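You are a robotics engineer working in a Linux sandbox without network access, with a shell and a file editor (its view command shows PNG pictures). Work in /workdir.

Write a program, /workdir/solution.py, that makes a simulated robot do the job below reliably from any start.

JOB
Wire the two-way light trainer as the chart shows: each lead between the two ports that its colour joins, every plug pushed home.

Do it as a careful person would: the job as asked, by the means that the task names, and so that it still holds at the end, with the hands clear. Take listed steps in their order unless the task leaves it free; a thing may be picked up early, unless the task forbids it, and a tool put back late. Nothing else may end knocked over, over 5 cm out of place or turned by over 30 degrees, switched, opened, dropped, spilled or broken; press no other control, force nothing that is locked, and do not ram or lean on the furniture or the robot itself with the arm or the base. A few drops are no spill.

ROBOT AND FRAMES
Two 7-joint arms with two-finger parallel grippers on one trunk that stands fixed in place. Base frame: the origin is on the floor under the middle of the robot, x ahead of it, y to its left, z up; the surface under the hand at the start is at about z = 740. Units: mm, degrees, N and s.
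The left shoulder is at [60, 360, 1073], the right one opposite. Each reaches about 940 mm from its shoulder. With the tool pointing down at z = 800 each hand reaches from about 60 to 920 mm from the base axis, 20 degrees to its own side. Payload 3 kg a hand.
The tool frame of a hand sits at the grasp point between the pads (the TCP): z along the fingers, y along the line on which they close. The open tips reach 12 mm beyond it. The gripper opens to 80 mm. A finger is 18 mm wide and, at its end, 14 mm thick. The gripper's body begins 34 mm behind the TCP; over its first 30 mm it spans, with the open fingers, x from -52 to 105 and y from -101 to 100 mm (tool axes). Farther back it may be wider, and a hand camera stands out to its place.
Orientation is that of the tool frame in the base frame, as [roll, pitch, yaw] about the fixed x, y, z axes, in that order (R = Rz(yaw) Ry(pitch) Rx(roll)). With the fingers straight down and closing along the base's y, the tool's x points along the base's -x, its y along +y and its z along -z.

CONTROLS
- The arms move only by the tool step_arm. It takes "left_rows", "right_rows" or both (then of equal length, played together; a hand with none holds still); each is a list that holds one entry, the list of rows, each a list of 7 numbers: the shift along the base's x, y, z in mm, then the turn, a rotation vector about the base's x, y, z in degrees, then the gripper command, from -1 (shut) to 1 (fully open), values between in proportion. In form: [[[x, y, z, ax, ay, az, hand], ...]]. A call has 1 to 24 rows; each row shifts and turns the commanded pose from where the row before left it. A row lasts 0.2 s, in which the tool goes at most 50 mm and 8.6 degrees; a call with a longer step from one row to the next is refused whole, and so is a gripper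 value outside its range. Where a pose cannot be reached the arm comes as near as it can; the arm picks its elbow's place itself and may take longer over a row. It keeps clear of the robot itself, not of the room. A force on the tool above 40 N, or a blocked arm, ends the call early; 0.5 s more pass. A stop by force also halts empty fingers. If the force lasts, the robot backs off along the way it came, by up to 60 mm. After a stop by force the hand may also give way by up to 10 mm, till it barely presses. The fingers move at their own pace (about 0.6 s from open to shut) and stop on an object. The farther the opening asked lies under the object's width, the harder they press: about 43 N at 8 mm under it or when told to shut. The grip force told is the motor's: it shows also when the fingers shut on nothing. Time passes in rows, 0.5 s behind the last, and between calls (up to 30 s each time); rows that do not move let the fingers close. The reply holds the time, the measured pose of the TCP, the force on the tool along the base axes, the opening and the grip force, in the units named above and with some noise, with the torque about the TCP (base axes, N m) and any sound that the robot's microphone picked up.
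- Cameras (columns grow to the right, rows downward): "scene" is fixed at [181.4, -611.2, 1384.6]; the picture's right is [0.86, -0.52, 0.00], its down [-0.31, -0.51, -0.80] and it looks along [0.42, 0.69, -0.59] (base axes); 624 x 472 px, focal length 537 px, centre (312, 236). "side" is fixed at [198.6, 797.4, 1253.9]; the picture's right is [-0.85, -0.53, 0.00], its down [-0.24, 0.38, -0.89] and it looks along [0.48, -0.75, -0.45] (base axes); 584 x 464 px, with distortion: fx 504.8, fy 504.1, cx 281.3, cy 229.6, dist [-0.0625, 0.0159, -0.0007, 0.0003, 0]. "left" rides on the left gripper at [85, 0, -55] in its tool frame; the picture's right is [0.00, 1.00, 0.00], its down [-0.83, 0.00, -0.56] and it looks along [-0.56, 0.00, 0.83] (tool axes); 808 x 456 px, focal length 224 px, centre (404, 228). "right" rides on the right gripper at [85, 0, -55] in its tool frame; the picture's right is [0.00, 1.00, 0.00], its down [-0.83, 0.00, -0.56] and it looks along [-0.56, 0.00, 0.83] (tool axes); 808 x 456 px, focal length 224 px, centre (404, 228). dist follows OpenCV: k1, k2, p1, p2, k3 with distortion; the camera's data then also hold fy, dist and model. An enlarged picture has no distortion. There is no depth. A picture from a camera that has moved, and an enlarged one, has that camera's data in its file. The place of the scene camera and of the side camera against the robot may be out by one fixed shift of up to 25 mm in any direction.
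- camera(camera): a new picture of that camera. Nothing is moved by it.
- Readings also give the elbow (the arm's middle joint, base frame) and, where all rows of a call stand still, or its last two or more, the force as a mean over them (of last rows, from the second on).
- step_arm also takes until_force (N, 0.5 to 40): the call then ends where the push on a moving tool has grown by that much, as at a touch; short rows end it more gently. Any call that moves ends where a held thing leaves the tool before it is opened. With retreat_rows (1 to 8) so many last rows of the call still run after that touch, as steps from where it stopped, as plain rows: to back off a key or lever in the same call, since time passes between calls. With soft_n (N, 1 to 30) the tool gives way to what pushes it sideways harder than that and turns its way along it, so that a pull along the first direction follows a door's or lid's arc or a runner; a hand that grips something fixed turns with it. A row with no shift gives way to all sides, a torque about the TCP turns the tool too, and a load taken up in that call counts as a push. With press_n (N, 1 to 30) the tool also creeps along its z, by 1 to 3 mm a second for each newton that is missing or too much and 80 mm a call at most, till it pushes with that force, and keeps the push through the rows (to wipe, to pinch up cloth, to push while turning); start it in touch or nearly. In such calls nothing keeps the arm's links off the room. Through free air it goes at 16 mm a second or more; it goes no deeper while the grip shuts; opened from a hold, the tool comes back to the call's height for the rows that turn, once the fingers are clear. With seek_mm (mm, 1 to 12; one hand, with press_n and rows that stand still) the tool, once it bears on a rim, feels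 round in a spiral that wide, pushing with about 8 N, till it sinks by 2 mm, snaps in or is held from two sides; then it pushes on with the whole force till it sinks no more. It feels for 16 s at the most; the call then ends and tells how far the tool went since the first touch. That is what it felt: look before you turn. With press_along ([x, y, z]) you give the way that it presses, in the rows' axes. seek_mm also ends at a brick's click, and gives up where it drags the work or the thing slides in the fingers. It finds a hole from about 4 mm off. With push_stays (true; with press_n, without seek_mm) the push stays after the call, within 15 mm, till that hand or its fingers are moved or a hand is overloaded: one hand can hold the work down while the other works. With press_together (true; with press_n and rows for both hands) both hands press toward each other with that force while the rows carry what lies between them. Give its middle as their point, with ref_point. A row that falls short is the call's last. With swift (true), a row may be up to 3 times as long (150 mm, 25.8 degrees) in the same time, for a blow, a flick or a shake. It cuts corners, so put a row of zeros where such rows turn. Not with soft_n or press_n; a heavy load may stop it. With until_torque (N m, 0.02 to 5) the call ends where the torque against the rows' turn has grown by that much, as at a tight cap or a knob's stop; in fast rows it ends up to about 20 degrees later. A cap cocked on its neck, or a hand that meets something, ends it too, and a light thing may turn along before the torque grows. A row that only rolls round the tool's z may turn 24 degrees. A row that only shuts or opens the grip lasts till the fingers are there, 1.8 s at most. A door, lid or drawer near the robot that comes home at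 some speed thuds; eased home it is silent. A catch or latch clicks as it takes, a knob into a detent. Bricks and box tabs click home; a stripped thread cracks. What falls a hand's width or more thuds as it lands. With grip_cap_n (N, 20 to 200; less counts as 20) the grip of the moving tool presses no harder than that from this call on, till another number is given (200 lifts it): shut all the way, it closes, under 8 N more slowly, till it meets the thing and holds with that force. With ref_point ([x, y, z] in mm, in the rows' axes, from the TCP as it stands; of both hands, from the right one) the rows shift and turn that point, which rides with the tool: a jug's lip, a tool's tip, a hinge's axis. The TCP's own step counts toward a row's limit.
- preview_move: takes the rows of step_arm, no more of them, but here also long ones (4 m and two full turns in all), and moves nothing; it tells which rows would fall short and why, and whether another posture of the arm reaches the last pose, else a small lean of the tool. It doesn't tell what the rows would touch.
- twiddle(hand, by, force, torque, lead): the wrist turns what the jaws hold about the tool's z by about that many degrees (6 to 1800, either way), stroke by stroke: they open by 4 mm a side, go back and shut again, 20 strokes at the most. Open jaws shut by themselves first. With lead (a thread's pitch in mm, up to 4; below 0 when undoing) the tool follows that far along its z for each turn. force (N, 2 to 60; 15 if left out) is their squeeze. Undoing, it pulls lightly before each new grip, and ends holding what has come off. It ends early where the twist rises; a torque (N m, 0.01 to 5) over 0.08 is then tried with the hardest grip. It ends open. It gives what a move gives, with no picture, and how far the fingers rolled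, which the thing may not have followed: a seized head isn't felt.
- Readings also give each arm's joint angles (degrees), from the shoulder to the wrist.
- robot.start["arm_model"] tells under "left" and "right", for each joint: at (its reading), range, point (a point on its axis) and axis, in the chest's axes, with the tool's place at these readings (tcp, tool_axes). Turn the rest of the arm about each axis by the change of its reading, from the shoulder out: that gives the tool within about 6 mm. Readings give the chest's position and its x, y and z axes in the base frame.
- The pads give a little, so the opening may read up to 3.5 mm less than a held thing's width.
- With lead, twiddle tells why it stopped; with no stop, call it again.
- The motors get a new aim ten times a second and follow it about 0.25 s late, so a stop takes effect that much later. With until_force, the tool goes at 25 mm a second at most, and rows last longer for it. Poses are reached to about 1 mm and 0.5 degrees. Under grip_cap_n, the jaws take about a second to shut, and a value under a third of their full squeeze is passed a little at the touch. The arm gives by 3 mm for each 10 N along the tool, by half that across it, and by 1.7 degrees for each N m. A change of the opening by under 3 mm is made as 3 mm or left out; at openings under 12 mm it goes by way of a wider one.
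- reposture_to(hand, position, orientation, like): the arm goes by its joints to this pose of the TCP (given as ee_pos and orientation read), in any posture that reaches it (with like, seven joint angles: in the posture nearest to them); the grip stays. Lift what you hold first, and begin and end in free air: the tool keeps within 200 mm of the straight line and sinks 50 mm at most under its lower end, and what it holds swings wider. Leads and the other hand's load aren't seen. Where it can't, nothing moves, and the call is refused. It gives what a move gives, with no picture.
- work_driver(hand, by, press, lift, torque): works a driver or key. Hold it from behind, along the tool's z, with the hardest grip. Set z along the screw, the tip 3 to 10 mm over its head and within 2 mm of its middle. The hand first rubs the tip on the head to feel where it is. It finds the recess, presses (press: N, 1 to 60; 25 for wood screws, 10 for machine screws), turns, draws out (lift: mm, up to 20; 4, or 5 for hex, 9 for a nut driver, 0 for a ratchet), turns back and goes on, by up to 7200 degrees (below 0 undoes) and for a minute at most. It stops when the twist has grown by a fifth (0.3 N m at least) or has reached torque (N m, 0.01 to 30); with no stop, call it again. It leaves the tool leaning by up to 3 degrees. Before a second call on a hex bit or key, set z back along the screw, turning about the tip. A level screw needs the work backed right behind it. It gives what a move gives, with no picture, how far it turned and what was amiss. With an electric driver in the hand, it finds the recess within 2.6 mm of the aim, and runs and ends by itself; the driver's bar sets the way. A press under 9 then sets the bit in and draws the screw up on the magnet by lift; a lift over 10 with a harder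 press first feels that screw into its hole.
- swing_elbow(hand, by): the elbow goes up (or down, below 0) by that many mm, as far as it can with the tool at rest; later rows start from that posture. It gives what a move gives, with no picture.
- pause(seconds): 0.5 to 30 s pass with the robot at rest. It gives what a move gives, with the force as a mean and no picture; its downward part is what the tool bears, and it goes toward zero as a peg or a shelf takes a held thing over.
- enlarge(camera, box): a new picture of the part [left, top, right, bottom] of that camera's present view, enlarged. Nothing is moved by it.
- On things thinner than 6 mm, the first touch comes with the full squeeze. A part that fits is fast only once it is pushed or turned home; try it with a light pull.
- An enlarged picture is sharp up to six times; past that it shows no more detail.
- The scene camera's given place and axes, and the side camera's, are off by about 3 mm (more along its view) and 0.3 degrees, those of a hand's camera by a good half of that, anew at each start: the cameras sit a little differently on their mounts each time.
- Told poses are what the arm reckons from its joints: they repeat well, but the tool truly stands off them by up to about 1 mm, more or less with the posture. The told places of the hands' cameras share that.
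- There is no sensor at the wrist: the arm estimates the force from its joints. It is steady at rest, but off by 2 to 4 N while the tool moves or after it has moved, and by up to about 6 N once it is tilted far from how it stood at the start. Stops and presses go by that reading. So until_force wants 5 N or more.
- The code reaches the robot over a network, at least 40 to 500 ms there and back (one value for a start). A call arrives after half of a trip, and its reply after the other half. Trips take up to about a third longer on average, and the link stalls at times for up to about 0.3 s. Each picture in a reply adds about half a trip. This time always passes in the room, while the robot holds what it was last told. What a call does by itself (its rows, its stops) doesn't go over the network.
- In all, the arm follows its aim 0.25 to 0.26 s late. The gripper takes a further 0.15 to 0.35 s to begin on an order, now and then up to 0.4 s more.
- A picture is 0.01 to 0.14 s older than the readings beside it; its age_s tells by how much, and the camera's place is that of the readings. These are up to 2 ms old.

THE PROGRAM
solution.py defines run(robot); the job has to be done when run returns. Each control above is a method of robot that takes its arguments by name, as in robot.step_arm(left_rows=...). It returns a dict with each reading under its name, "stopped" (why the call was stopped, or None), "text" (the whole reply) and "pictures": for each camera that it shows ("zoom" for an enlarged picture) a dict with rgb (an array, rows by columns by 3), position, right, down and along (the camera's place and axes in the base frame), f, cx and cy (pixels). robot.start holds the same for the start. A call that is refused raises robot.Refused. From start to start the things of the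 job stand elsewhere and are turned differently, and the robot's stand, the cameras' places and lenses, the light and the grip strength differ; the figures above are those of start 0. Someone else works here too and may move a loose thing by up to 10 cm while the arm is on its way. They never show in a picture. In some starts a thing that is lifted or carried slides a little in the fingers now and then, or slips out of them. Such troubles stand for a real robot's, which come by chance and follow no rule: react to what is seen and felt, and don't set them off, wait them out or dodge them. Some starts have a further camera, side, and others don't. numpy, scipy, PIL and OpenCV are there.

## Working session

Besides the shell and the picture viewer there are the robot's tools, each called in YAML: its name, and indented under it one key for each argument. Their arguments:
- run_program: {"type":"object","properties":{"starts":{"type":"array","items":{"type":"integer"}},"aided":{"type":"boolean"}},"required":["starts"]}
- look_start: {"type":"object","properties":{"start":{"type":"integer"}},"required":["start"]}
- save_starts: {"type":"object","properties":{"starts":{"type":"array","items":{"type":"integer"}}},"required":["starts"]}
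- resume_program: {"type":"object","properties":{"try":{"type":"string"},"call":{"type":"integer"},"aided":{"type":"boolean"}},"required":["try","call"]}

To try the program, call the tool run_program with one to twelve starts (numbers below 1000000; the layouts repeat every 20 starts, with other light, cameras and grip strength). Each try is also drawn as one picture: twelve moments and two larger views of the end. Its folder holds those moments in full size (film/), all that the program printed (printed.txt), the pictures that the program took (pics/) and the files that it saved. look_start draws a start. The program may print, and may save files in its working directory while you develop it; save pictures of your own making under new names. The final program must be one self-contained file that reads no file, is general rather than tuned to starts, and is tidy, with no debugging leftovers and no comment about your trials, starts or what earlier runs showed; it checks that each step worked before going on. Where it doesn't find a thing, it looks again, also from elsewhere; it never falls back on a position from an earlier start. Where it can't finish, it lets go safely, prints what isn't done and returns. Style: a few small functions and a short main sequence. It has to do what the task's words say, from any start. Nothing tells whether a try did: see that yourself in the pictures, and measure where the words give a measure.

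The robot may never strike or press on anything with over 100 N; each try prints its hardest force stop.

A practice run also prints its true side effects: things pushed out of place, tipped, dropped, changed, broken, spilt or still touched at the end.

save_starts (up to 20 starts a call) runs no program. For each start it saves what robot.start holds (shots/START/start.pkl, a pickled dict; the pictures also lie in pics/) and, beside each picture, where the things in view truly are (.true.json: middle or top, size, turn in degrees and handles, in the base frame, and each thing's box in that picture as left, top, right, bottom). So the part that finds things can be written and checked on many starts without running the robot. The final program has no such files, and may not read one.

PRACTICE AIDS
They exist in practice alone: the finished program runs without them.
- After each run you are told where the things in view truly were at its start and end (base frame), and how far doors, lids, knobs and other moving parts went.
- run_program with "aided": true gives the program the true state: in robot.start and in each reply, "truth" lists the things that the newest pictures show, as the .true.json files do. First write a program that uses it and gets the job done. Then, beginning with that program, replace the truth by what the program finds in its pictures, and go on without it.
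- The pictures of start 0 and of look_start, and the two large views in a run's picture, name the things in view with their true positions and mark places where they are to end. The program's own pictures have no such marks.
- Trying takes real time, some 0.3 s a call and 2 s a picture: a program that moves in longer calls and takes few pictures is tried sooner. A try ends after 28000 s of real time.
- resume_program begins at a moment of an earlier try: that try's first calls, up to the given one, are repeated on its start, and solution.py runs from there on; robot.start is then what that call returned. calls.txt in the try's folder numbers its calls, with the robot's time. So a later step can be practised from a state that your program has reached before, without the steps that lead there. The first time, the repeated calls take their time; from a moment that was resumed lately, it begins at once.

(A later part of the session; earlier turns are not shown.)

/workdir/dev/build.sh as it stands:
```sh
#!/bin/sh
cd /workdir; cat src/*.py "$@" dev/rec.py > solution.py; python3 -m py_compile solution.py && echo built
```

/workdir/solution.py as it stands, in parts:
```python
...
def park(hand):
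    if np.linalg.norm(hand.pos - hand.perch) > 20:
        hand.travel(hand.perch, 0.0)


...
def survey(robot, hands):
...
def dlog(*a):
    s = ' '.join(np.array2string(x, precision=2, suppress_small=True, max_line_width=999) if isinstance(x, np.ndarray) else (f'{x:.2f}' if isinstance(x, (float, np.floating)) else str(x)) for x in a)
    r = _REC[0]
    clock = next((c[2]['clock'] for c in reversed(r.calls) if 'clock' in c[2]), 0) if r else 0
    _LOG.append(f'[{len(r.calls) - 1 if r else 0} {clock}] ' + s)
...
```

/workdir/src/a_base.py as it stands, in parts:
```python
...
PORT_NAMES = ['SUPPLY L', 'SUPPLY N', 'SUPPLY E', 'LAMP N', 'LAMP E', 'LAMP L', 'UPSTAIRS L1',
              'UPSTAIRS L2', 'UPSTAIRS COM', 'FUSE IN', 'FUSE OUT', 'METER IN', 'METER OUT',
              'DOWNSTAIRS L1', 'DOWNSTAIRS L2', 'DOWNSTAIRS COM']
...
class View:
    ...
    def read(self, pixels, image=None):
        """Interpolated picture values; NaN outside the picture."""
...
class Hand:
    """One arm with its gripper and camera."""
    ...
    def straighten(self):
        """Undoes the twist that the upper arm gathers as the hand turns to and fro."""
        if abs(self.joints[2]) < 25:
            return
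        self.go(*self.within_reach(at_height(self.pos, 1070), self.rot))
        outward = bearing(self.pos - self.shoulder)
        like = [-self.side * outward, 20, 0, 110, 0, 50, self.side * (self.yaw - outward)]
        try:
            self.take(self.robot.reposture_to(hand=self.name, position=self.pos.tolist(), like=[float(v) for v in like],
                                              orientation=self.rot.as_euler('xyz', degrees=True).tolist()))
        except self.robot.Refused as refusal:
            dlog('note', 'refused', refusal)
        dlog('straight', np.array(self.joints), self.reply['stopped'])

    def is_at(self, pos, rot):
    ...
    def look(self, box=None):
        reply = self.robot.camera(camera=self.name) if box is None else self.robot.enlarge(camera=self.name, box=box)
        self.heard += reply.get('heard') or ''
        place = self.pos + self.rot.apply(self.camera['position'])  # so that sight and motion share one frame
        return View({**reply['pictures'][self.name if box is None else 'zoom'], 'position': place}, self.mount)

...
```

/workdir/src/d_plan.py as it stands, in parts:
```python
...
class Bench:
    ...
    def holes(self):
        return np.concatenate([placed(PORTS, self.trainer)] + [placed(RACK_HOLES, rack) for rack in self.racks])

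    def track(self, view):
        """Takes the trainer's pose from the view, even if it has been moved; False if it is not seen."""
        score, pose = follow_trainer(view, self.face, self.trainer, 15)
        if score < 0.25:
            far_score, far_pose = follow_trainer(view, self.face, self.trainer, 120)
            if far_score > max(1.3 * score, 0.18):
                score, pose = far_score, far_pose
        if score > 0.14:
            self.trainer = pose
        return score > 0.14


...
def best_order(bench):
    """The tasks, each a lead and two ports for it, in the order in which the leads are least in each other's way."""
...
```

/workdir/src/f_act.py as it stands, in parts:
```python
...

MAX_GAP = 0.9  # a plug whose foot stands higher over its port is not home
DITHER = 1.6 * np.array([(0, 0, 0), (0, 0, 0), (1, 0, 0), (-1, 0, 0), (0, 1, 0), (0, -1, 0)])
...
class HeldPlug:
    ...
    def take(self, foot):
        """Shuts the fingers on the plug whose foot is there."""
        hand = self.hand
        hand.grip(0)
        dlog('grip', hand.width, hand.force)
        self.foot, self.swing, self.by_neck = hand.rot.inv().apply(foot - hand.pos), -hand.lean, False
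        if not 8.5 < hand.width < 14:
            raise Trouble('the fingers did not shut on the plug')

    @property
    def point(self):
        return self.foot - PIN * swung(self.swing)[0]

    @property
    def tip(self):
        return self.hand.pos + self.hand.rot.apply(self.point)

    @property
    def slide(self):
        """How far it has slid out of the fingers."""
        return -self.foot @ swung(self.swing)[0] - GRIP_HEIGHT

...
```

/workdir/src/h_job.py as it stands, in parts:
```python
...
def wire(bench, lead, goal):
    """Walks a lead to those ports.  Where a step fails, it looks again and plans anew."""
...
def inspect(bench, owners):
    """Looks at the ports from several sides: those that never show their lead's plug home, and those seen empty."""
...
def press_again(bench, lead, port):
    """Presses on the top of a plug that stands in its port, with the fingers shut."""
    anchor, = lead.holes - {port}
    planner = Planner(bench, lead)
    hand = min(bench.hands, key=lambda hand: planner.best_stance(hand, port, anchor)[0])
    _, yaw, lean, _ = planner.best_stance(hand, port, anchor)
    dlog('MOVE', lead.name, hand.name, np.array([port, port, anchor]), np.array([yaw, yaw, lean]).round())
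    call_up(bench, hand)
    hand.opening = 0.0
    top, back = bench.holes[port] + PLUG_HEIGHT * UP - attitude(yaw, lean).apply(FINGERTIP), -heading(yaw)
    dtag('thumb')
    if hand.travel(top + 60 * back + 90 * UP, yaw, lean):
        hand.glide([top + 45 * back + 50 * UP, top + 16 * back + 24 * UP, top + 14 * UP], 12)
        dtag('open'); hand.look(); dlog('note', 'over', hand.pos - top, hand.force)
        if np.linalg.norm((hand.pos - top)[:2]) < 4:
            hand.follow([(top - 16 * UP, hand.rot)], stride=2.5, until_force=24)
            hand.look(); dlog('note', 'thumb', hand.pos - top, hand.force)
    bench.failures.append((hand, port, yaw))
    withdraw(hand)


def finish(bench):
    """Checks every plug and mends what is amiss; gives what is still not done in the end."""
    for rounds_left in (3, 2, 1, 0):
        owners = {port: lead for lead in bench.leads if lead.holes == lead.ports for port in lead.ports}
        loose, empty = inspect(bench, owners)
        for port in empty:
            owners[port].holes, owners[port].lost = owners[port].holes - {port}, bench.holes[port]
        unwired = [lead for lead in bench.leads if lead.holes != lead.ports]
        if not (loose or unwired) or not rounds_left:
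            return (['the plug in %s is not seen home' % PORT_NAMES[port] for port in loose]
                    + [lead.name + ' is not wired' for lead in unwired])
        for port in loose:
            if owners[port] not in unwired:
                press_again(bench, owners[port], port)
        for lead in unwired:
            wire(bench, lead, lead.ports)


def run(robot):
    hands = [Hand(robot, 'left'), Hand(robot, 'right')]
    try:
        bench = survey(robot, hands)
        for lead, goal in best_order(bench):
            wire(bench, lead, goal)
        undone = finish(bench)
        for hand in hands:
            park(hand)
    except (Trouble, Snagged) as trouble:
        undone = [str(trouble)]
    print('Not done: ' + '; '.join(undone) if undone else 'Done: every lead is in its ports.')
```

```bash
cd /workdir && python3 - <<'E'
def sub(p,a,b):
    s=open(p).read(); assert s.count(a)==1,(p,a); open(p,'w').write(s.replace(a,b))
sub('src/a_base.py','''        try:
            self.take(self.robot.reposture_to(hand=self.name, position=self.pos.tolist(), like=[float(v) for v in like],
                                              orientation=self.rot.as_euler('xyz', degrees=True).tolist()))
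        except self.robot.Refused as refusal:
            dlog('note', 'refused', refusal)
''','''        with contextlib.suppress(self.robot.Refused):
            self.take(self.robot.reposture_to(hand=self.name, position=self.pos.tolist(), like=[float(v) for v in like],
                                              orientation=self.rot.as_euler('xyz', degrees=True).tolist()))
''')
sub('src/f_act.py','MAX_GAP = 0.9 ','MAX_GAP = 0.7 ')
sub('src/h_job.py',"hand.look(); dlog('note', 'thumb', hand.pos - top, hand.force)","dlog('note', 'thumb', hand.pos - top, hand.force); hand.look()")
s=open('src/h_job.py').read()
s=s[:s.index('def finish(bench):')]+'''def finish(bench):
    """Checks every plug and mends what is amiss; gives the ports whose plugs are not seen home in the end."""
    for rounds_left in (3, 2, 1, 0):
        owners = {port: lead for lead in bench.leads if lead not in bench.unwired for port in lead.ports}
        loose, empty = inspect(bench, owners)
        for port in empty:
            owners[port].holes, owners[port].lost = owners[port].holes - {port}, bench.holes[port]
        if not (loose or bench.unwired) or not rounds_left:
            return loose
        for port in loose:
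            if owners[port] not in bench.unwired:
                press_again(bench, owners[port], port)
        for lead in bench.unwired:
            wire(bench, lead, lead.ports)


def run(robot):
    try:
        bench = survey(robot, [Hand(robot, 'left'), Hand(robot, 'right')])
    except (Trouble, robot.Refused) as trouble:
        print('Not done: no lead is wired, as %s' % trouble)
        return
    try:
        for lead, goal in best_order(bench):
            wire(bench, lead, goal)
        undone = ['the plug in %s is not seen home' % PORT_NAMES[port] for port in finish(bench)]
        for hand in bench.hands:
            park(hand)
    except (Trouble, Snagged, robot.Refused) as trouble:
        undone = [str(trouble)]
    undone += [lead.name + ' is not wired' for lead in bench.unwired]
    print('Not done: ' + '; '.join(undone) if undone else 'Done: every lead is in its ports, every plug seen home.')
'''
open('src/h_job.py','w').write(s)
sub('src/d_plan.py','''    def track(self, view):''','''    @property
    def unwired(self):
        return [lead for lead in self.leads if lead.holes != lead.ports]

    def track(self, view):''')
E
cat > dev/final.sh <<'E'
#!/bin/sh
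cd /workdir; cat src/*.py | grep -v '^ *d\(log\|tag\)(' > solution.py; python3 -m py_compile solution.py && echo built; grep -n 'dlog\|dtag' solution.py; python3 dev/fake.py; wc -l solution.py
E
chmod +x dev/final.sh; dev/final.sh; awk 'length>120' solution.py | wc -l; dev/build.sh; python3 dev/fake.py; cp -r src old/src_050
```

```text
built
undefined set()
attrs {'fun'}
unused {'run'}
1697 solution.py
8
built
undefined set()
attrs {'fun'}
unused set()
```

run_program:
  starts: [60,61,62,63,64,65,66,67,68,69,70,71]

```text
start 60: the program ran to its end; ended at 1338 s after 559 calls; force stops 0; side effects: none; picture: runs/050_start60/film.png
truly, at the start (base frame, mm): red lead middle [524.0, 354.0, 850.0]; red plug middle [524.0, 419.0, 773.0], turned -90.0 degrees; red plug middle [524.0, 289.0, 773.0], turned -90.0 degrees; green lead middle [609.0, 354.0, 850.0]; green plug middle [609.0, 419.0, 773.0], turned -90.0 degrees; green plug middle [609.0, 289.0, 773.0], turned -90.0 degrees; black lead middle [694.0, 354.0, 850.0]; black plug middle [694.0, 419.0, 773.0], turned -90.0 degrees; black plug middle [694.0, 289.0, 773.0], turned -90.0 degrees; brown lead middle [779.0, 354.0, 850.0]; brown plug middle [779.0, 419.0, 773.0], turned -90.0 degrees; brown plug middle [779.0, 289.0, 773.0], turned -90.0 degrees; blue lead middle [524.0, -246.0, 850.0]; blue plug middle [524.0, -181.0, 773.0], turned -90.0 degrees; blue plug middle [524.0, -311.0, 773.0], turned -90.0 degrees; orange lead middle [609.0, -246.0, 850.0]
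truly, at the end (base frame, mm): red lead middle [549.0, 153.0, 852.0]; red plug middle [566.0, 158.0, 791.0], turned 60.0 degrees; red plug middle [552.0, 87.0, 791.0], turned -150.0 degrees; green lead middle [690.0, 108.0, 835.0]; green plug middle [671.0, 121.0, 791.0], turned 173.0 degrees; green plug middle [657.0, 46.0, 791.0], turned -72.0 degrees; black lead middle [576.0, 11.0, 828.0]; black plug middle [642.0, -29.0, 791.0], turned 5.0 degrees; black plug middle [534.0, -7.0, 791.0], turned -127.0 degrees; brown lead middle [644.0, 225.0, 844.0]; brown plug middle [685.0, 191.0, 791.0], turned 22.0 degrees; brown plug middle [574.0, 197.0, 791.0], turned 171.0 degrees; blue lead middle [630.0, 118.0, 839.0]; blue plug middle [663.0, 81.0, 791.0], turned -92.0 degrees; blue plug middle [678.0, 156.0, 791.0], turned -14.0 degrees; orange lead middle [549.0, -26.0, 855.0]
Done: every lead is in its ports, every plug seen home.

start 61: the program ran to its end; ended at 1336 s after 575 calls; force stops 0; side effects: none; picture: runs/050_start61/film.png
truly, at the start (base frame, mm): red lead middle [424.0, 154.0, 850.0]; red plug middle [424.0, 219.0, 773.0], turned -90.0 degrees; red plug middle [424.0, 89.0, 773.0], turned -90.0 degrees; green lead middle [509.0, 154.0, 850.0]; green plug middle [509.0, 219.0, 773.0], turned -90.0 degrees; green plug middle [509.0, 89.0, 773.0], turned -90.0 degrees; black lead middle [594.0, 154.0, 850.0]; black plug middle [594.0, 219.0, 773.0], turned -90.0 degrees; black plug middle [594.0, 89.0, 773.0], turned -90.0 degrees; brown lead middle [679.0, 154.0, 850.0]; brown plug middle [679.0, 219.0, 773.0], turned -90.0 degrees; brown plug middle [679.0, 89.0, 773.0], turned -90.0 degrees; blue lead middle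 [424.0, -446.0, 850.0]; blue plug middle [424.0, -381.0, 773.0], turned -90.0 degrees; blue plug middle [424.0, -511.0, 773.0], turned -90.0 degrees; orange lead middle [509.0, -446.0, 850.0]
truly, at the end (base frame, mm): red lead middle [392.0, -55.0, 854.0]; red plug middle [429.0, -29.0, 791.0], turned 58.0 degrees; red plug middle [421.0, -100.0, 791.0], turned -149.0 degrees; green lead middle [496.0, -83.0, 836.0]; green plug middle [536.0, -57.0, 791.0], turned 130.0 degrees; green plug middle [528.0, -133.0, 791.0], turned -80.0 degrees; black lead middle [483.0, -173.0, 817.0]; black plug middle [410.0, -196.0, 791.0], turned 127.0 degrees; black plug middle [519.0, -208.0, 791.0], turned -110.0 degrees; brown lead middle [496.0, 39.0, 851.0]; brown plug middle [545.0, 14.0, 791.0], turned -4.0 degrees; brown plug middle [434.0, 11.0, 791.0], turned 177.0 degrees; blue lead middle [530.0, -86.0, 835.0]; blue plug middle [532.0, -97.0, 791.0], turned -113.0 degrees; blue plug middle [541.0, -22.0, 791.0], turned -101.0 degrees; orange lead middle [431.0, -205.0, 854.0]
Done: every lead is in its ports, every plug seen home.

start 62: the program ran to its end; ended at 1287 s after 564 calls; force stops 0; side effects: none; picture: runs/050_start62/film.png
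truly, at the start (base frame, mm): red lead middle [524.0, 354.0, 850.0]; red plug middle [524.0, 419.0, 773.0], turned -90.0 degrees; red plug middle [524.0, 289.0, 773.0], turned -90.0 degrees; green lead middle [609.0, 354.0, 850.0]; green plug middle [609.0, 419.0, 773.0], turned -90.0 degrees; green plug middle [609.0, 289.0, 773.0], turned -90.0 degrees; black lead middle [694.0, 354.0, 850.0]; black plug middle [694.0, 419.0, 773.0], turned -90.0 degrees; black plug middle [694.0, 289.0, 773.0], turned -90.0 degrees; brown lead middle [779.0, 354.0, 850.0]; brown plug middle [779.0, 419.0, 773.0], turned -90.0 degrees; brown plug middle [779.0, 289.0, 773.0], turned -90.0 degrees; blue lead middle [524.0, -246.0, 850.0]; blue plug middle [524.0, -181.0, 773.0], turned -90.0 degrees; blue plug middle [524.0, -311.0, 773.0], turned -90.0 degrees; orange lead middle [609.0, -246.0, 850.0]
truly, at the end (base frame, mm): red lead middle [551.0, 125.0, 848.0]; red plug middle [534.0, 148.0, 791.0], turned 81.0 degrees; red plug middle [524.0, 76.0, 791.0], turned -96.0 degrees; green lead middle [651.0, 103.0, 836.0]; green plug middle [641.0, 118.0, 791.0], turned 147.0 degrees; green plug middle [631.0, 43.0, 791.0], turned -60.0 degrees; black lead middle [566.0, 0.0, 839.0]; black plug middle [512.0, -19.0, 791.0], turned -35.0 degrees; black plug middle [621.0, -33.0, 791.0], turned 61.0 degrees; brown lead middle [586.0, 208.0, 855.0]; brown plug middle [650.0, 190.0, 791.0], turned -3.0 degrees; brown plug middle [539.0, 188.0, 791.0], turned 156.0 degrees; blue lead middle [630.0, 111.0, 866.0]; blue plug middle [636.0, 78.0, 791.0], turned -107.0 degrees; blue plug middle [645.0, 154.0, 791.0], turned 24.0 degrees; orange lead middle [530.0, -35.0, 855.0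]
Done: every lead is in its ports, every plug seen home.

start 63: the program ran to its end; ended at 1334 s after 540 calls; force stops 0; side effects: none; picture: runs/050_start63/film.png
truly, at the start (base frame, mm): red lead middle [574.0, 254.0, 850.0]; red plug middle [574.0, 319.0, 773.0], turned -90.0 degrees; red plug middle [574.0, 189.0, 773.0], turned -90.0 degrees; green lead middle [659.0, 254.0, 850.0]; green plug middle [659.0, 319.0, 773.0], turned -90.0 degrees; green plug middle [659.0, 189.0, 773.0], turned -90.0 degrees; black lead middle [744.0, 254.0, 850.0]; black plug middle [744.0, 319.0, 773.0], turned -90.0 degrees; black plug middle [744.0, 189.0, 773.0], turned -90.0 degrees; brown lead middle [829.0, 254.0, 850.0]; brown plug middle [829.0, 319.0, 773.0], turned -90.0 degrees; brown plug middle [829.0, 189.0, 773.0], turned -90.0 degrees; blue lead middle [574.0, -346.0, 850.0]; blue plug middle [574.0, -281.0, 773.0], turned -90.0 degrees; blue plug middle [574.0, -411.0, 773.0], turned -90.0 degrees; orange lead middle [659.0, -346.0, 850.0]
truly, at the end (base frame, mm): red lead middle [609.0, 35.0, 856.0]; red plug middle [616.0, 44.0, 791.0], turned 64.0 degrees; red plug middle [610.0, -28.0, 791.0], turned -127.0 degrees; green lead middle [717.0, 6.0, 864.0]; green plug middle [724.0, 20.0, 791.0], turned 154.0 degrees; green plug middle [719.0, -56.0, 791.0], turned -73.0 degrees; black lead middle [661.0, -100.0, 839.0]; black plug middle [713.0, -132.0, 791.0], turned -60.0 degrees; black plug middle [603.0, -124.0, 791.0], turned -112.0 degrees; brown lead middle [680.0, 121.0, 848.0]; brown plug middle [730.0, 92.0, 791.0], turned 60.0 degrees; brown plug middle [619.0, 84.0, 791.0], turned 161.0 degrees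; blue lead middle [739.0, 13.0, 839.0]; blue plug middle [721.0, -20.0, 791.0], turned -109.0 degrees; blue plug middle [727.0, 56.0, 791.0], turned 35.0 degrees; orange lead middle [601.0, -133.0, 854.0]
Done: every lead is in its ports, every plug seen home.

start 64: the program ran to its end; ended at 1331 s after 562 calls; force stops 0; side effects: none; picture: runs/050_start64/film.png
truly, at the start (base frame, mm): red lead middle [424.0, 254.0, 850.0]; red plug middle [424.0, 319.0, 773.0], turned -90.0 degrees; red plug middle [424.0, 189.0, 773.0], turned -90.0 degrees; green lead middle [509.0, 254.0, 850.0]; green plug middle [509.0, 319.0, 773.0], turned -90.0 degrees; green plug middle [509.0, 189.0, 773.0], turned -90.0 degrees; black lead middle [594.0, 254.0, 850.0]; black plug middle [594.0, 319.0, 773.0], turned -90.0 degrees; black plug middle [594.0, 189.0, 773.0], turned -90.0 degrees; brown lead middle [679.0, 254.0, 850.0]; brown plug middle [679.0, 319.0, 773.0], turned -90.0 degrees; brown plug middle [679.0, 189.0, 773.0], turned -90.0 degrees; blue lead middle [424.0, -346.0, 850.0]; blue plug middle [424.0, -281.0, 773.0], turned -90.0 degrees; blue plug middle [424.0, -411.0, 773.0], turned -90.0 degrees; orange lead middle [509.0, -346.0, 850.0]
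truly, at the end (base frame, mm): red lead middle [495.0, 16.0, 846.0]; red plug middle [487.0, 54.0, 791.0], turned 66.0 degrees; red plug middle [492.0, -18.0, 791.0], turned 78.0 degrees; green lead middle [605.0, 37.0, 843.0]; green plug middle [597.0, 46.0, 792.0], turned 151.0 degrees; green plug middle [603.0, -30.0, 791.0], turned -68.0 degrees; black lead middle [537.0, -84.0, 836.0]; black plug middle [608.0, -106.0, 791.0], turned -108.0 degrees; black plug middle [498.0, -113.0, 791.0], turned -109.0 degrees; brown lead middle [511.0, 98.0, 847.0]; brown plug middle [592.0, 118.0, 791.0], turned 2.0 degrees; brown plug middle [484.0, 94.0, 791.0], turned -132.0 degrees; blue lead middle [615.0, 45.0, 838.0]; blue plug middle [600.0, 6.0, 791.0], turned -77.0 degrees; blue plug middle [595.0, 82.0, 791.0], turned -11.0 degrees; orange lead middle [486.0, -136.0, 860.0]
Done: every lead is in its ports, every plug seen home.

start 65: the program ran to its end; ended at 1302 s after 557 calls; force stops 0; side effects: none; picture: runs/050_start65/film.png
truly, at the start (base frame, mm): red lead middle [574.0, 204.0, 850.0]; red plug middle [574.0, 269.0, 773.0], turned -90.0 degrees; red plug middle [574.0, 139.0, 773.0], turned -90.0 degrees; green lead middle [659.0, 204.0, 850.0]; green plug middle [659.0, 269.0, 773.0], turned -90.0 degrees; green plug middle [659.0, 139.0, 773.0], turned -90.0 degrees; black lead middle [744.0, 204.0, 850.0]; black plug middle [744.0, 269.0, 773.0], turned -90.0 degrees; black plug middle [744.0, 139.0, 773.0], turned -90.0 degrees; brown lead middle [829.0, 204.0, 850.0]; brown plug middle [829.0, 269.0, 773.0], turned -90.0 degrees; brown plug middle [829.0, 139.0, 773.0], turned -90.0 degrees; blue lead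 middle [574.0, -396.0, 850.0]; blue plug middle [574.0, -331.0, 773.0], turned -90.0 degrees; blue plug middle [574.0, -461.0, 773.0], turned -90.0 degrees; orange lead middle [659.0, -396.0, 850.0]
truly, at the end (base frame, mm): red lead middle [611.0, -24.0, 868.0]; red plug middle [598.0, 3.0, 791.0], turned 39.0 degrees; red plug middle [593.0, -69.0, 791.0], turned -150.0 degrees; green lead middle [730.0, -42.0, 855.0]; green plug middle [707.0, -21.0, 791.0], turned 142.0 degrees; green plug middle [701.0, -97.0, 791.0], turned -62.0 degrees; black lead middle [639.0, -137.0, 837.0]; black plug middle [696.0, -173.0, 791.0], turned -62.0 degrees; black plug middle [586.0, -165.0, 791.0], turned -127.0 degrees; brown lead middle [662.0, 69.0, 862.0]; brown plug middle [712.0, 51.0, 791.0], turned 61.0 degrees; brown plug middle [601.0, 43.0, 791.0], turned 145.0 degrees; blue lead middle [724.0, -30.0, 840.0]; blue plug middle [704.0, -61.0, 791.0], turned -125.0 degrees; blue plug middle [709.0, 15.0, 791.0], turned -6.0 degrees; orange lead middle [569.0, -162.0, 842.0]
Done: every lead is in its ports, every plug seen home.

start 66: the program ran to its end; ended at 1338 s after 575 calls; force stops 0; side effects: none; picture: runs/050_start66/film.png
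truly, at the start (base frame, mm): red lead middle [574.0, 354.0, 850.0]; red plug middle [574.0, 419.0, 773.0], turned -90.0 degrees; red plug middle [574.0, 289.0, 773.0], turned -90.0 degrees; green lead middle [659.0, 354.0, 850.0]; green plug middle [659.0, 419.0, 773.0], turned -90.0 degrees; green plug middle [659.0, 289.0, 773.0], turned -90.0 degrees; black lead middle [744.0, 354.0, 850.0]; black plug middle [744.0, 419.0, 773.0], turned -90.0 degrees; black plug middle [744.0, 289.0, 773.0], turned -90.0 degrees; brown lead middle [829.0, 354.0, 850.0]; brown plug middle [829.0, 419.0, 773.0], turned -90.0 degrees; brown plug middle [829.0, 289.0, 773.0], turned -90.0 degrees; blue lead middle [574.0, -246.0, 850.0]; blue plug middle [574.0, -181.0, 773.0], turned -90.0 degrees; blue plug middle [574.0, -311.0, 773.0], turned -90.0 degrees; orange lead middle [659.0, -246.0, 850.0]
truly, at the end (base frame, mm): red lead middle [597.0, 105.0, 845.0]; red plug middle [577.0, 133.0, 791.0], turned 74.0 degrees; red plug middle [574.0, 61.0, 791.0], turned -108.0 degrees; green lead middle [721.0, 85.0, 817.0]; green plug middle [686.0, 114.0, 791.0], turned 137.0 degrees; green plug middle [684.0, 38.0, 791.0], turned -62.0 degrees; black lead middle [632.0, -38.0, 846.0]; black plug middle [572.0, -35.0, 791.0], turned -59.0 degrees; black plug middle [682.0, -38.0, 791.0], turned 75.0 degrees; brown lead middle [632.0, 203.0, 857.0]; brown plug middle [688.0, 186.0, 791.0], turned -1.0 degrees; brown plug middle [578.0, 173.0, 791.0], turned 145.0 degrees; blue lead middle [697.0, 122.0, 838.0]; blue plug middle [685.0, 74.0, 791.0], turned -104.0 degrees; blue plug middle [687.0, 150.0, 791.0], turned 13.0 degrees; orange lead middle [585.0, -55.0, 852.0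]
Done: every lead is in its ports, every plug seen home.

start 67: the program ran to its end; ended at 1364 s after 600 calls; force stops 0; side effects: none; picture: runs/050_start67/film.png
truly, at the start (base frame, mm): red lead middle [474.0, 204.0, 850.0]; red plug middle [474.0, 269.0, 773.0], turned -90.0 degrees; red plug middle [474.0, 139.0, 773.0], turned -90.0 degrees; green lead middle [559.0, 204.0, 850.0]; green plug middle [559.0, 269.0, 773.0], turned -90.0 degrees; green plug middle [559.0, 139.0, 773.0], turned -90.0 degrees; black lead middle [644.0, 204.0, 850.0]; black plug middle [644.0, 269.0, 773.0], turned -90.0 degrees; black plug middle [644.0, 139.0, 773.0], turned -90.0 degrees; brown lead middle [729.0, 204.0, 850.0]; brown plug middle [729.0, 269.0, 773.0], turned -90.0 degrees; brown plug middle [729.0, 139.0, 773.0], turned -90.0 degrees; blue lead middle [474.0, -396.0, 850.0]; blue plug middle [474.0, -331.0, 773.0], turned -90.0 degrees; blue plug middle [474.0, -461.0, 773.0], turned -90.0 degrees; orange lead middle [559.0, -396.0, 850.0]
truly, at the end (base frame, mm): red lead middle [532.0, -16.0, 854.0]; red plug middle [538.0, 16.0, 791.0], turned 37.0 degrees; red plug middle [523.0, -54.0, 791.0], turned 117.0 degrees; green lead middle [652.0, -44.0, 860.0]; green plug middle [642.0, -23.0, 792.0], turned 141.0 degrees; green plug middle [625.0, -97.0, 792.0], turned -89.0 degrees; black lead middle [545.0, -152.0, 827.0]; black plug middle [609.0, -171.0, 791.0], turned 16.0 degrees; black plug middle [502.0, -147.0, 791.0], turned -127.0 degrees; brown lead middle [615.0, 84.0, 839.0]; brown plug middle [658.0, 47.0, 791.0], turned 13.0 degrees; brown plug middle [547.0, 56.0, 791.0], turned 180.0 degrees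; blue lead middle [606.0, -13.0, 847.0]; blue plug middle [633.0, -62.0, 792.0], turned -110.0 degrees; blue plug middle [650.0, 12.0, 792.0], turned 2.0 degrees; orange lead middle [482.0, -144.0, 839.0]
Done: every lead is in its ports, every plug seen home.

start 68: the program ran to its end; ended at 1732 s after 714 calls; force stops 1, the hardest at 40 N; side effects: none; picture: runs/050_start68/film.png
truly, at the start (base frame, mm): red lead middle [574.0, 304.0, 850.0]; red plug middle [574.0, 369.0, 773.0], turned -90.0 degrees; red plug middle [574.0, 239.0, 773.0], turned -90.0 degrees; green lead middle [659.0, 304.0, 850.0]; green plug middle [659.0, 369.0, 773.0], turned -90.0 degrees; green plug middle [659.0, 239.0, 773.0], turned -90.0 degrees; black lead middle [744.0, 304.0, 850.0]; black plug middle [744.0, 369.0, 773.0], turned -90.0 degrees; black plug middle [744.0, 239.0, 773.0], turned -90.0 degrees; brown lead middle [829.0, 304.0, 850.0]; brown plug middle [829.0, 369.0, 773.0], turned -90.0 degrees; brown plug middle [829.0, 239.0, 773.0], turned -90.0 degrees; blue lead middle [574.0, -296.0, 850.0]; blue plug middle [574.0, -231.0, 773.0], turned -90.0 degrees; blue plug middle [574.0, -361.0, 773.0], turned -90.0 degrees; orange lead middle [659.0, -296.0, 850.0]
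truly, at the end (base frame, mm): red lead middle [652.0, 72.0, 851.0]; red plug middle [658.0, 114.0, 791.0], turned 79.0 degrees; red plug middle [647.0, 43.0, 791.0], turned 175.0 degrees; green lead middle [769.0, 74.0, 808.0]; green plug middle [765.0, 81.0, 791.0], turned 158.0 degrees; green plug middle [753.0, 6.0, 791.0], turned -41.0 degrees; black lead middle [692.0, -68.0, 844.0]; black plug middle [633.0, -52.0, 791.0], turned -73.0 degrees; black plug middle [741.0, -69.0, 791.0], turned 130.0 degrees; brown lead middle [713.0, 183.0, 845.0]; brown plug middle [776.0, 152.0, 791.0], turned 37.0 degrees; brown plug middle [665.0, 153.0, 791.0], turned 174.0 degrees; blue lead middle [757.0, 71.0, 839.0]; blue plug middle [759.0, 42.0, 791.0], turned -57.0 degrees; blue plug middle [770.0, 117.0, 797.0], turned -27.0 degrees; orange lead middle [630.0, -38.0, 842.0]
UPSTAIRS L1 - DOWNSTAIRS L1: the plug slipped out of the fingers
Not done: the plug in SUPPLY N is not seen home

start 69: the program ran to its end; ended at 1356 s after 640 calls; force stops 0; side effects: none; picture: runs/050_start69/film.png
truly, at the start (base frame, mm): red lead middle [474.0, 354.0, 850.0]; red plug middle [474.0, 419.0, 773.0], turned -90.0 degrees; red plug middle [474.0, 289.0, 773.0], turned -90.0 degrees; green lead middle [559.0, 354.0, 850.0]; green plug middle [559.0, 419.0, 773.0], turned -90.0 degrees; green plug middle [559.0, 289.0, 773.0], turned -90.0 degrees; black lead middle [644.0, 354.0, 850.0]; black plug middle [644.0, 419.0, 773.0], turned -90.0 degrees; black plug middle [644.0, 289.0, 773.0], turned -90.0 degrees; brown lead middle [729.0, 354.0, 850.0]; brown plug middle [729.0, 419.0, 773.0], turned -90.0 degrees; brown plug middle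 [729.0, 289.0, 773.0], turned -90.0 degrees; blue lead middle [474.0, -246.0, 850.0]; blue plug middle [474.0, -181.0, 773.0], turned -90.0 degrees; blue plug middle [474.0, -311.0, 773.0], turned -90.0 degrees; orange lead middle [559.0, -246.0, 850.0]
truly, at the end (base frame, mm): red lead middle [494.0, 93.0, 848.0]; red plug middle [486.0, 139.0, 791.0], turned 66.0 degrees; red plug middle [496.0, 68.0, 791.0], turned 114.0 degrees; green lead middle [598.0, 132.0, 816.0]; green plug middle [597.0, 140.0, 791.0], turned 157.0 degrees; green plug middle [608.0, 65.0, 791.0], turned 7.0 degrees; black lead middle [586.0, -28.0, 837.0]; black plug middle [510.0, -27.0, 791.0], turned 121.0 degrees; black plug middle [619.0, -11.0, 792.0], turned -56.0 degrees; brown lead middle [548.0, 220.0, 851.0]; brown plug middle [586.0, 211.0, 791.0], turned 11.0 degrees; brown plug middle [480.0, 179.0, 791.0], turned -155.0 degrees; blue lead middle [594.0, 118.0, 847.0]; blue plug middle [591.0, 175.0, 791.0], turned 46.0 degrees; blue plug middle [603.0, 100.0, 791.0], turned 119.0 degrees; orange lead middle [503.0, -16.0, 841.0]
Done: every lead is in its ports, every plug seen home.

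start 70: the program ran to its end; ended at 1368 s after 546 calls; force stops 0; side effects: none; picture: runs/050_start70/film.png
truly, at the start (base frame, mm): red lead middle [574.0, 304.0, 850.0]; red plug middle [574.0, 369.0, 773.0], turned -90.0 degrees; red plug middle [574.0, 239.0, 773.0], turned -90.0 degrees; green lead middle [659.0, 304.0, 850.0]; green plug middle [659.0, 369.0, 773.0], turned -90.0 degrees; green plug middle [659.0, 239.0, 773.0], turned -90.0 degrees; black lead middle [744.0, 304.0, 850.0]; black plug middle [744.0, 369.0, 773.0], turned -90.0 degrees; black plug middle [744.0, 239.0, 773.0], turned -90.0 degrees; brown lead middle [829.0, 304.0, 850.0]; brown plug middle [829.0, 369.0, 773.0], turned -90.0 degrees; brown plug middle [829.0, 239.0, 773.0], turned -90.0 degrees; blue lead middle [574.0, -296.0, 850.0]; blue plug middle [574.0, -231.0, 773.0], turned -90.0 degrees; blue plug middle [574.0, -361.0, 773.0], turned -90.0 degrees; orange lead middle [659.0, -296.0, 850.0]
truly, at the end (base frame, mm): red lead middle [640.0, 79.0, 852.0]; red plug middle [645.0, 113.0, 791.0], turned 54.0 degrees; red plug middle [640.0, 41.0, 791.0], turned 28.0 degrees; green lead middle [758.0, 72.0, 867.0]; green plug middle [754.0, 89.0, 791.0], turned 142.0 degrees; green plug middle [748.0, 14.0, 791.0], turned -74.0 degrees; black lead middle [663.0, -54.0, 831.0]; black plug middle [743.0, -62.0, 791.0], turned -72.0 degrees; black plug middle [633.0, -54.0, 791.0], turned -101.0 degrees; brown lead middle [696.0, 183.0, 851.0]; brown plug middle [759.0, 161.0, 791.0], turned 51.0 degrees; brown plug middle [648.0, 153.0, 791.0], turned 152.0 degrees; blue lead middle [765.0, 88.0, 837.0]; blue plug middle [751.0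, 49.0, 791.0], turned -69.0 degrees; blue plug middle [756.0, 125.0, 791.0], turned 21.0 degrees; orange lead middle [629.0, -37.0, 842.0]
Done: every lead is in its ports, every plug seen home.

start 71: the program ran to its end; ended at 1399 s after 595 calls; force stops 0; side effects: none; picture: runs/050_start71/film.png
truly, at the start (base frame, mm): red lead middle [474.0, 254.0, 850.0]; red plug middle [474.0, 319.0, 773.0], turned -90.0 degrees; red plug middle [474.0, 189.0, 773.0], turned -90.0 degrees; green lead middle [559.0, 254.0, 850.0]; green plug middle [559.0, 319.0, 773.0], turned -90.0 degrees; green plug middle [559.0, 189.0, 773.0], turned -90.0 degrees; black lead middle [644.0, 254.0, 850.0]; black plug middle [644.0, 319.0, 773.0], turned -90.0 degrees; black plug middle [644.0, 189.0, 773.0], turned -90.0 degrees; brown lead middle [729.0, 254.0, 850.0]; brown plug middle [729.0, 319.0, 773.0], turned -90.0 degrees; brown plug middle [729.0, 189.0, 773.0], turned -90.0 degrees; blue lead middle [474.0, -346.0, 850.0]; blue plug middle [474.0, -281.0, 773.0], turned -90.0 degrees; blue plug middle [474.0, -411.0, 773.0], turned -90.0 degrees; orange lead middle [559.0, -346.0, 850.0]
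truly, at the end (base frame, mm): red lead middle [521.0, 55.0, 857.0]; red plug middle [505.0, 70.0, 791.0], turned 59.0 degrees; red plug middle [501.0, -2.0, 791.0], turned -90.0 degrees; green lead middle [634.0, 23.0, 855.0]; green plug middle [614.0, 47.0, 791.0], turned 151.0 degrees; green plug middle [609.0, -29.0, 791.0], turned -52.0 degrees; black lead middle [545.0, -73.0, 837.0]; black plug middle [605.0, -105.0, 791.0], turned -7.0 degrees; black plug middle [495.0, -98.0, 791.0], turned -129.0 degrees; brown lead middle [565.0, 118.0, 860.0]; brown plug middle [619.0, 119.0, 791.0], turned 41.0 degrees; brown plug middle [508.0, 110.0, 791.0], turned -179.0 degrees; blue lead middle [626.0, 33.0, 851.0]; blue plug middle [612.0, 7.0, 791.0], turned -104.0 degrees; blue plug middle [616.0, 83.0, 791.0], turned 11.0 degrees; orange lead middle [507.0, -102.0, 847.0]
Done: every lead is in its ports, every plug seen home.
```

```bash
cd /workdir; grep -v "\] \(fit\|grip\|port\|enter\|follow\|straight\|carried\|stand\|cal\|rack\|chart\) " runs/050_start68/log.txt | grep -v "gap -\?0\.[0-4]0" | grep -v "push 1[789].* True" | cut -c1-150
```

```text
[25 52.1] leads [3 4 1 6 2 7 0 5] [(0, 9), (1, 3), (2, 4), (5, 8), (6, 13), (7, 14), (10, 11), (12, 15)] [0.2  0.47 0.54 0.09 0.12 0.22 0.29 0.43]
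[25 52.1] order 119.96 114.47
[25 52.1] MOVE SUPPLY N - LAMP N right [24 13 25] [  99.  -65.    4. -199.   -0.   40.]
[63 160.4] MOVE SUPPLY N - LAMP N right [25  3 13] [ 41. 213.  18. 145. 118.  40.]
[90 226.7] MOVE SUPPLY E - LAMP E left [19  2 18] [ -86. -193.   11. -146.   -0.   40.]
[119 300.2] MOVE SUPPLY E - LAMP E left [18  4  2] [-86.  66.   4. 138. 123.  40.]
[145 362.0] MOVE SUPPLY N - LAMP N left [13  1  3] [  33. -130.    4. -136.   10.   80.]
[164 400.3] gap 3.00 0.58 0.46 [ 0.  -0.2  0. ]
[164 400.3] push 17.98 3.00 False [-4.8  1.2 23. ] False
[166 403.3] gap 2.80 0.58 0.46 [ 0.  -0.2  0. ]
[166 403.3] push 18.07 2.80 False [-2.3  1.9 20.6] False
[168 406.2] gap 3.00 0.57 0.47 [ 0.  -0.2  0. ]
[168 406.2] push 18.09 3.00 False [-4.8 -2.  22. ] False
[170 409.2] gap 3.20 0.58 0.47 [ 0.  -0.2  0. ]
[170 409.2] push 18.47 3.20 False [ 0.5  3.5 21.4] False
[172 413.0] gap 2.60 0.56 0.47 [0.2 0.  0. ]
[172 413.0] push 19.09 2.60 False [-9.7 -2.4 25.9] False
[174 416.7] gap 3.40 0.58 0.47 [0. 0. 0.]
[174 416.7] push 19.06 3.40 False [ 1.2  6.6 23.8] False
[176 420.4] gap 2.80 0.58 0.45 [ 0.2 -0.2  0. ]
[176 420.4] push 19.19 2.80 False [-10.8  -1.   25.8] False
[189 436.1] gap 1.80 0.65 0.53 [ 0.2 -0.2  0. ]
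[189 436.1] push 17.97 1.80 False [-5.4 -0.1 22.5] False
[191 439.1] gap 2.00 0.64 0.54 [ 0.  -0.2  0. ]
[191 439.1] push 18.07 2.00 False [-1.5  1.3 18.3] False
[193 442.1] gap 2.00 0.65 0.52 [0.2 0.  0. ]
[193 442.1] push 18.17 2.00 False [-7.8 -1.4 21.9] False
[195 445.0] gap 2.20 0.64 0.53 [ 0.  -0.4  0. ]
[195 445.0] push 18.37 2.20 False [ 0.4  2.8 22.6] False
[196 448.6] !! wiggle stopped in row 11 (left hand): the force on the tool passed its limit at 40 N (the readings are from after the stop); the comman
[197 448.6] gap 3.60 0.66 0.51 [ 0.2 -0.2  0. ]
[199 452.2] gap 4.00 0.61 0.44 [ 0.6 -0.4  0. ]
[199 452.2] push 24.47 none False [-3.2 10.7 23.4] True
[206 475.3] MOVE UPSTAIRS L1 - DOWNSTAIRS L1 left [21 10 20] [-98.  47.   4. 145.   0.  40.]
[226 515.7] gap 2.20 0.41 0.64 [-0.2 -0.2  0. ]
[233 537.7] MOVE UPSTAIRS L1 - DOWNSTAIRS L1 left [20 13 10] [ -97. -231.    4. -154. -174.   80.]
[242 556.8] note tight 0 22 [ -1.17  -0.46 -45.71] [-0.6 -0.8 -0.7]
[249 574.0] note trouble the plug slipped out of the fingers
[261 601.5] note stands [-2.2  0.4  0. ] 0.69 True True
[261 601.5] MOVE UPSTAIRS L1 - DOWNSTAIRS L1 right [10 13 25] [  65.  -65.    4. -198.   -0.   40.]
[276 643.8] note hangs 0.99 [   6.92   29.08 -232.21] 15.75 12.65
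[280 652.8] note hangs 1.04 [  13.49   25.55 -232.34] 14.89 15.94
[283 663.3] note aimed [  12.58   16.93 -209.88] 6.10
[289 679.8] note stands [-0.6  0.   0. ] 0.72 True True
[308 738.7] MOVE UPSTAIRS L1 - DOWNSTAIRS L1 right [25  6 13] [ 53. 182.   4. 100.  70.  40.]
[333 799.3] MOVE UPSTAIRS L2 - DOWNSTAIRS L2 right [30  7 31] [  99.   36.    4. -144.   -0.   40.]
[360 863.2] MOVE UPSTAIRS L2 - DOWNSTAIRS L2 right [31 14  7] [  97.  -55.    4. -135. -118.   80.]
[387 925.6] MOVE LAMP L - UPSTAIRS COM right [28  8 29] [ 99. 213.   4. 188.   0.  40.]
[414 990.5] MOVE LAMP L - UPSTAIRS COM right [29  5  8] [ 86. 221.  11. 163. 191.  80.]
[440 1053.8] MOVE SUPPLY L - FUSE IN left [23  0 22] [-86.  41.   4. 148.   0.  40.]
[467 1120.3] MOVE SUPPLY L - FUSE IN left [22  9  0] [-96.  26.   4. 122. 122.  80.]
[493 1182.6] MOVE FUSE OUT - METER IN left [17 10 16] [-98.  71.   4. 213.   0.  40.]
[519 1248.9] MOVE FUSE OUT - METER IN left [16 11 10] [-88.  53.   4. 138. 135.  80.]
[547 1314.3] MOVE METER OUT - DOWNSTAIRS COM right [26 15 27] [  87.  -58.    4. -161.   -0.   40.]
[573 1378.1] MOVE METER OUT - DOWNSTAIRS COM right [27 12 15] [ 147.  -61.    4. -208. -207.   80.]
[600 1442.4] note caught [22.68 -1.69 42.2 ] [ 0.3 -4.6 -2.3]
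[612 1476.9] gap 5.60 0.69 0.65 [0.6 0.4 0. ]
[612 1476.9] gap 8.80 0.50 0.49 [-0.8 -0.2  0. ]
[612 1476.9] looked left 0 [1, 3, 11] []
[614 1481.0] gap 6.00 0.67 0.65 [0.  0.2 0. ]
[614 1481.0] looked left -35 [1] []
[616 1485.0] gap 7.20 0.62 0.54 [-1.2 -0.4  0. ]
[616 1485.0] looked left 35 [1] []
[618 1492.5] gap 6.00 0.69 0.62 [-0.2 -0.2  0. ]
[618 1492.5] looked left -65 [1] []
[620 1496.7] gap 5.80 0.60 0.54 [-0.2  0.2  0. ]
[620 1496.7] looked left 18 [1] []
[622 1500.0] gap 5.20 0.65 0.51 [-0.2  1.   0. ]
[622 1500.0] looked left 65 [1] []
[624 1504.2] gap 5.60 0.64 0.61 [0.  0.2 0. ]
[624 1504.2] looked left -18 [1] []
[627 1511.3] looked right 0 [] []
[627 1511.3] audit [1] []
[627 1511.3] MOVE SUPPLY N - LAMP N left [1 1 3] [-106. -106.    4.]
[631 1525.0] note over [-0.42  0.09 15.7 ] [-0.3  0.7  4.1]
[632 1528.6] note thumb [ 4.58 -3.01  9.8 ] [ 0.5 -1.3  5.5]
[640 1548.8] gap 5.80 0.68 0.64 [ 0.2 -0.2  0. ]
[640 1548.8] gap 8.80 0.50 0.53 [-0.2 -0.2  0. ]
[640 1548.8] looked left 0 [1, 3, 11] []
[642 1552.7] gap 6.20 0.66 0.62 [-0.2 -0.4  0. ]
[642 1552.7] looked left -35 [1] []
[644 1556.9] gap 5.40 0.66 0.51 [0.2 0.2 0. ]
[644 1556.9] looked left 35 [1] []
[646 1564.5] gap 6.60 0.68 0.61 [-0.6 -0.2  0. ]
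[646 1564.5] looked left -65 [1] []
[648 1568.8] gap 5.20 0.56 0.61 [-0.2  0.   0. ]
[648 1568.8] looked left 18 [1] []
[650 1572.0] gap 7.80 0.53 0.51 [-0.2 -1.6  0. ]
[650 1572.0] looked left 65 [1] []
[652 1576.3] gap 5.60 0.60 0.61 [-0.2  0.   0. ]
[652 1576.3] looked left -18 [1] []
[655 1583.4] looked right 0 [] []
[655 1583.4] audit [1] []
[655 1583.4] MOVE SUPPLY N - LAMP N left [1 1 3] [-94. -94.   4.]
[659 1597.1] note over [ 0.34  0.62 15.2 ] [ 0.6 -1.7 -0.4]
[660 1600.4] note thumb [ 3.74 -1.08  9.2 ] [-2.1  0.2  5.8]
[668 1620.4] gap 5.80 0.67 0.65 [ 0.2 -0.2  0. ]
[668 1620.4] gap 8.80 0.50 0.51 [-0.6 -0.2  0. ]
[668 1620.4] looked left 0 [1, 3, 11] []
[670 1624.4] gap 6.00 0.67 0.65 [-0.2  0.2  0. ]
[670 1624.4] looked left -35 [1] []
[672 1628.5] gap 5.20 0.65 0.53 [0.2 0.2 0. ]
[672 1628.5] looked left 35 [1] []
[674 1633.0] gap 6.00 0.69 0.62 [-0.2 -0.2  0. ]
[674 1633.0] looked left -65 [1] []
[676 1637.3] gap 5.40 0.59 0.61 [0. 0. 0.]
[676 1637.3] looked left 18 [1] []
[678 1640.6] gap 8.80 0.53 0.54 [0.4 1.6 0. ]
[678 1640.6] looked left 65 [1] []
[680 1644.8] gap 5.40 0.63 0.61 [0. 0. 0.]
[680 1644.8] looked left -18 [1] []
[683 1651.8] looked right 0 [] []
[683 1651.8] audit [1] []
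[683 1651.8] MOVE SUPPLY N - LAMP N left [1 1 3] [-178. -178.   11.]
[688 1668.9] note over [ 0.11  0.17 13.89] [ 1.7 -1.2  0.1]
[689 1672.4] note thumb [ 4.11 -1.43  8.69] [-1.5 -0.6  4.5]
[698 1695.3] gap 5.20 0.67 0.65 [0.2 0.2 0. ]
[698 1695.3] gap 5.60 0.47 0.53 [-1.4 -0.6  0. ]
[698 1695.3] gap 0.80 0.44 0.39 [0.6 0.  0. ]
[698 1695.3] looked left 0 [1, 3, 11] []
[700 1699.6] gap 5.40 0.67 0.65 [-0.2  0.   0. ]
[700 1699.6] looked left -35 [1] []
[702 1703.8] gap 5.20 0.63 0.57 [0. 0. 0.]
[702 1703.8] looked left 35 [1] []
[704 1708.4] gap 5.40 0.69 0.62 [-0.2  0.   0. ]
[704 1708.4] looked left -65 [1] []
[706 1712.6] gap 5.20 0.57 0.57 [-0.4  0.   0. ]
[706 1712.6] looked left 18 [1] []
[708 1715.8] gap 6.40 0.61 0.49 [-0.2 -0.6  0. ]
[708 1715.8] looked left 65 [1] []
[710 1720.0] gap 5.60 0.62 0.60 [-0.4  0.2  0. ]
[710 1720.0] looked left -18 [1] []
[713 1727.0] looked right 0 [] []
[713 1727.0] audit [1] []
```

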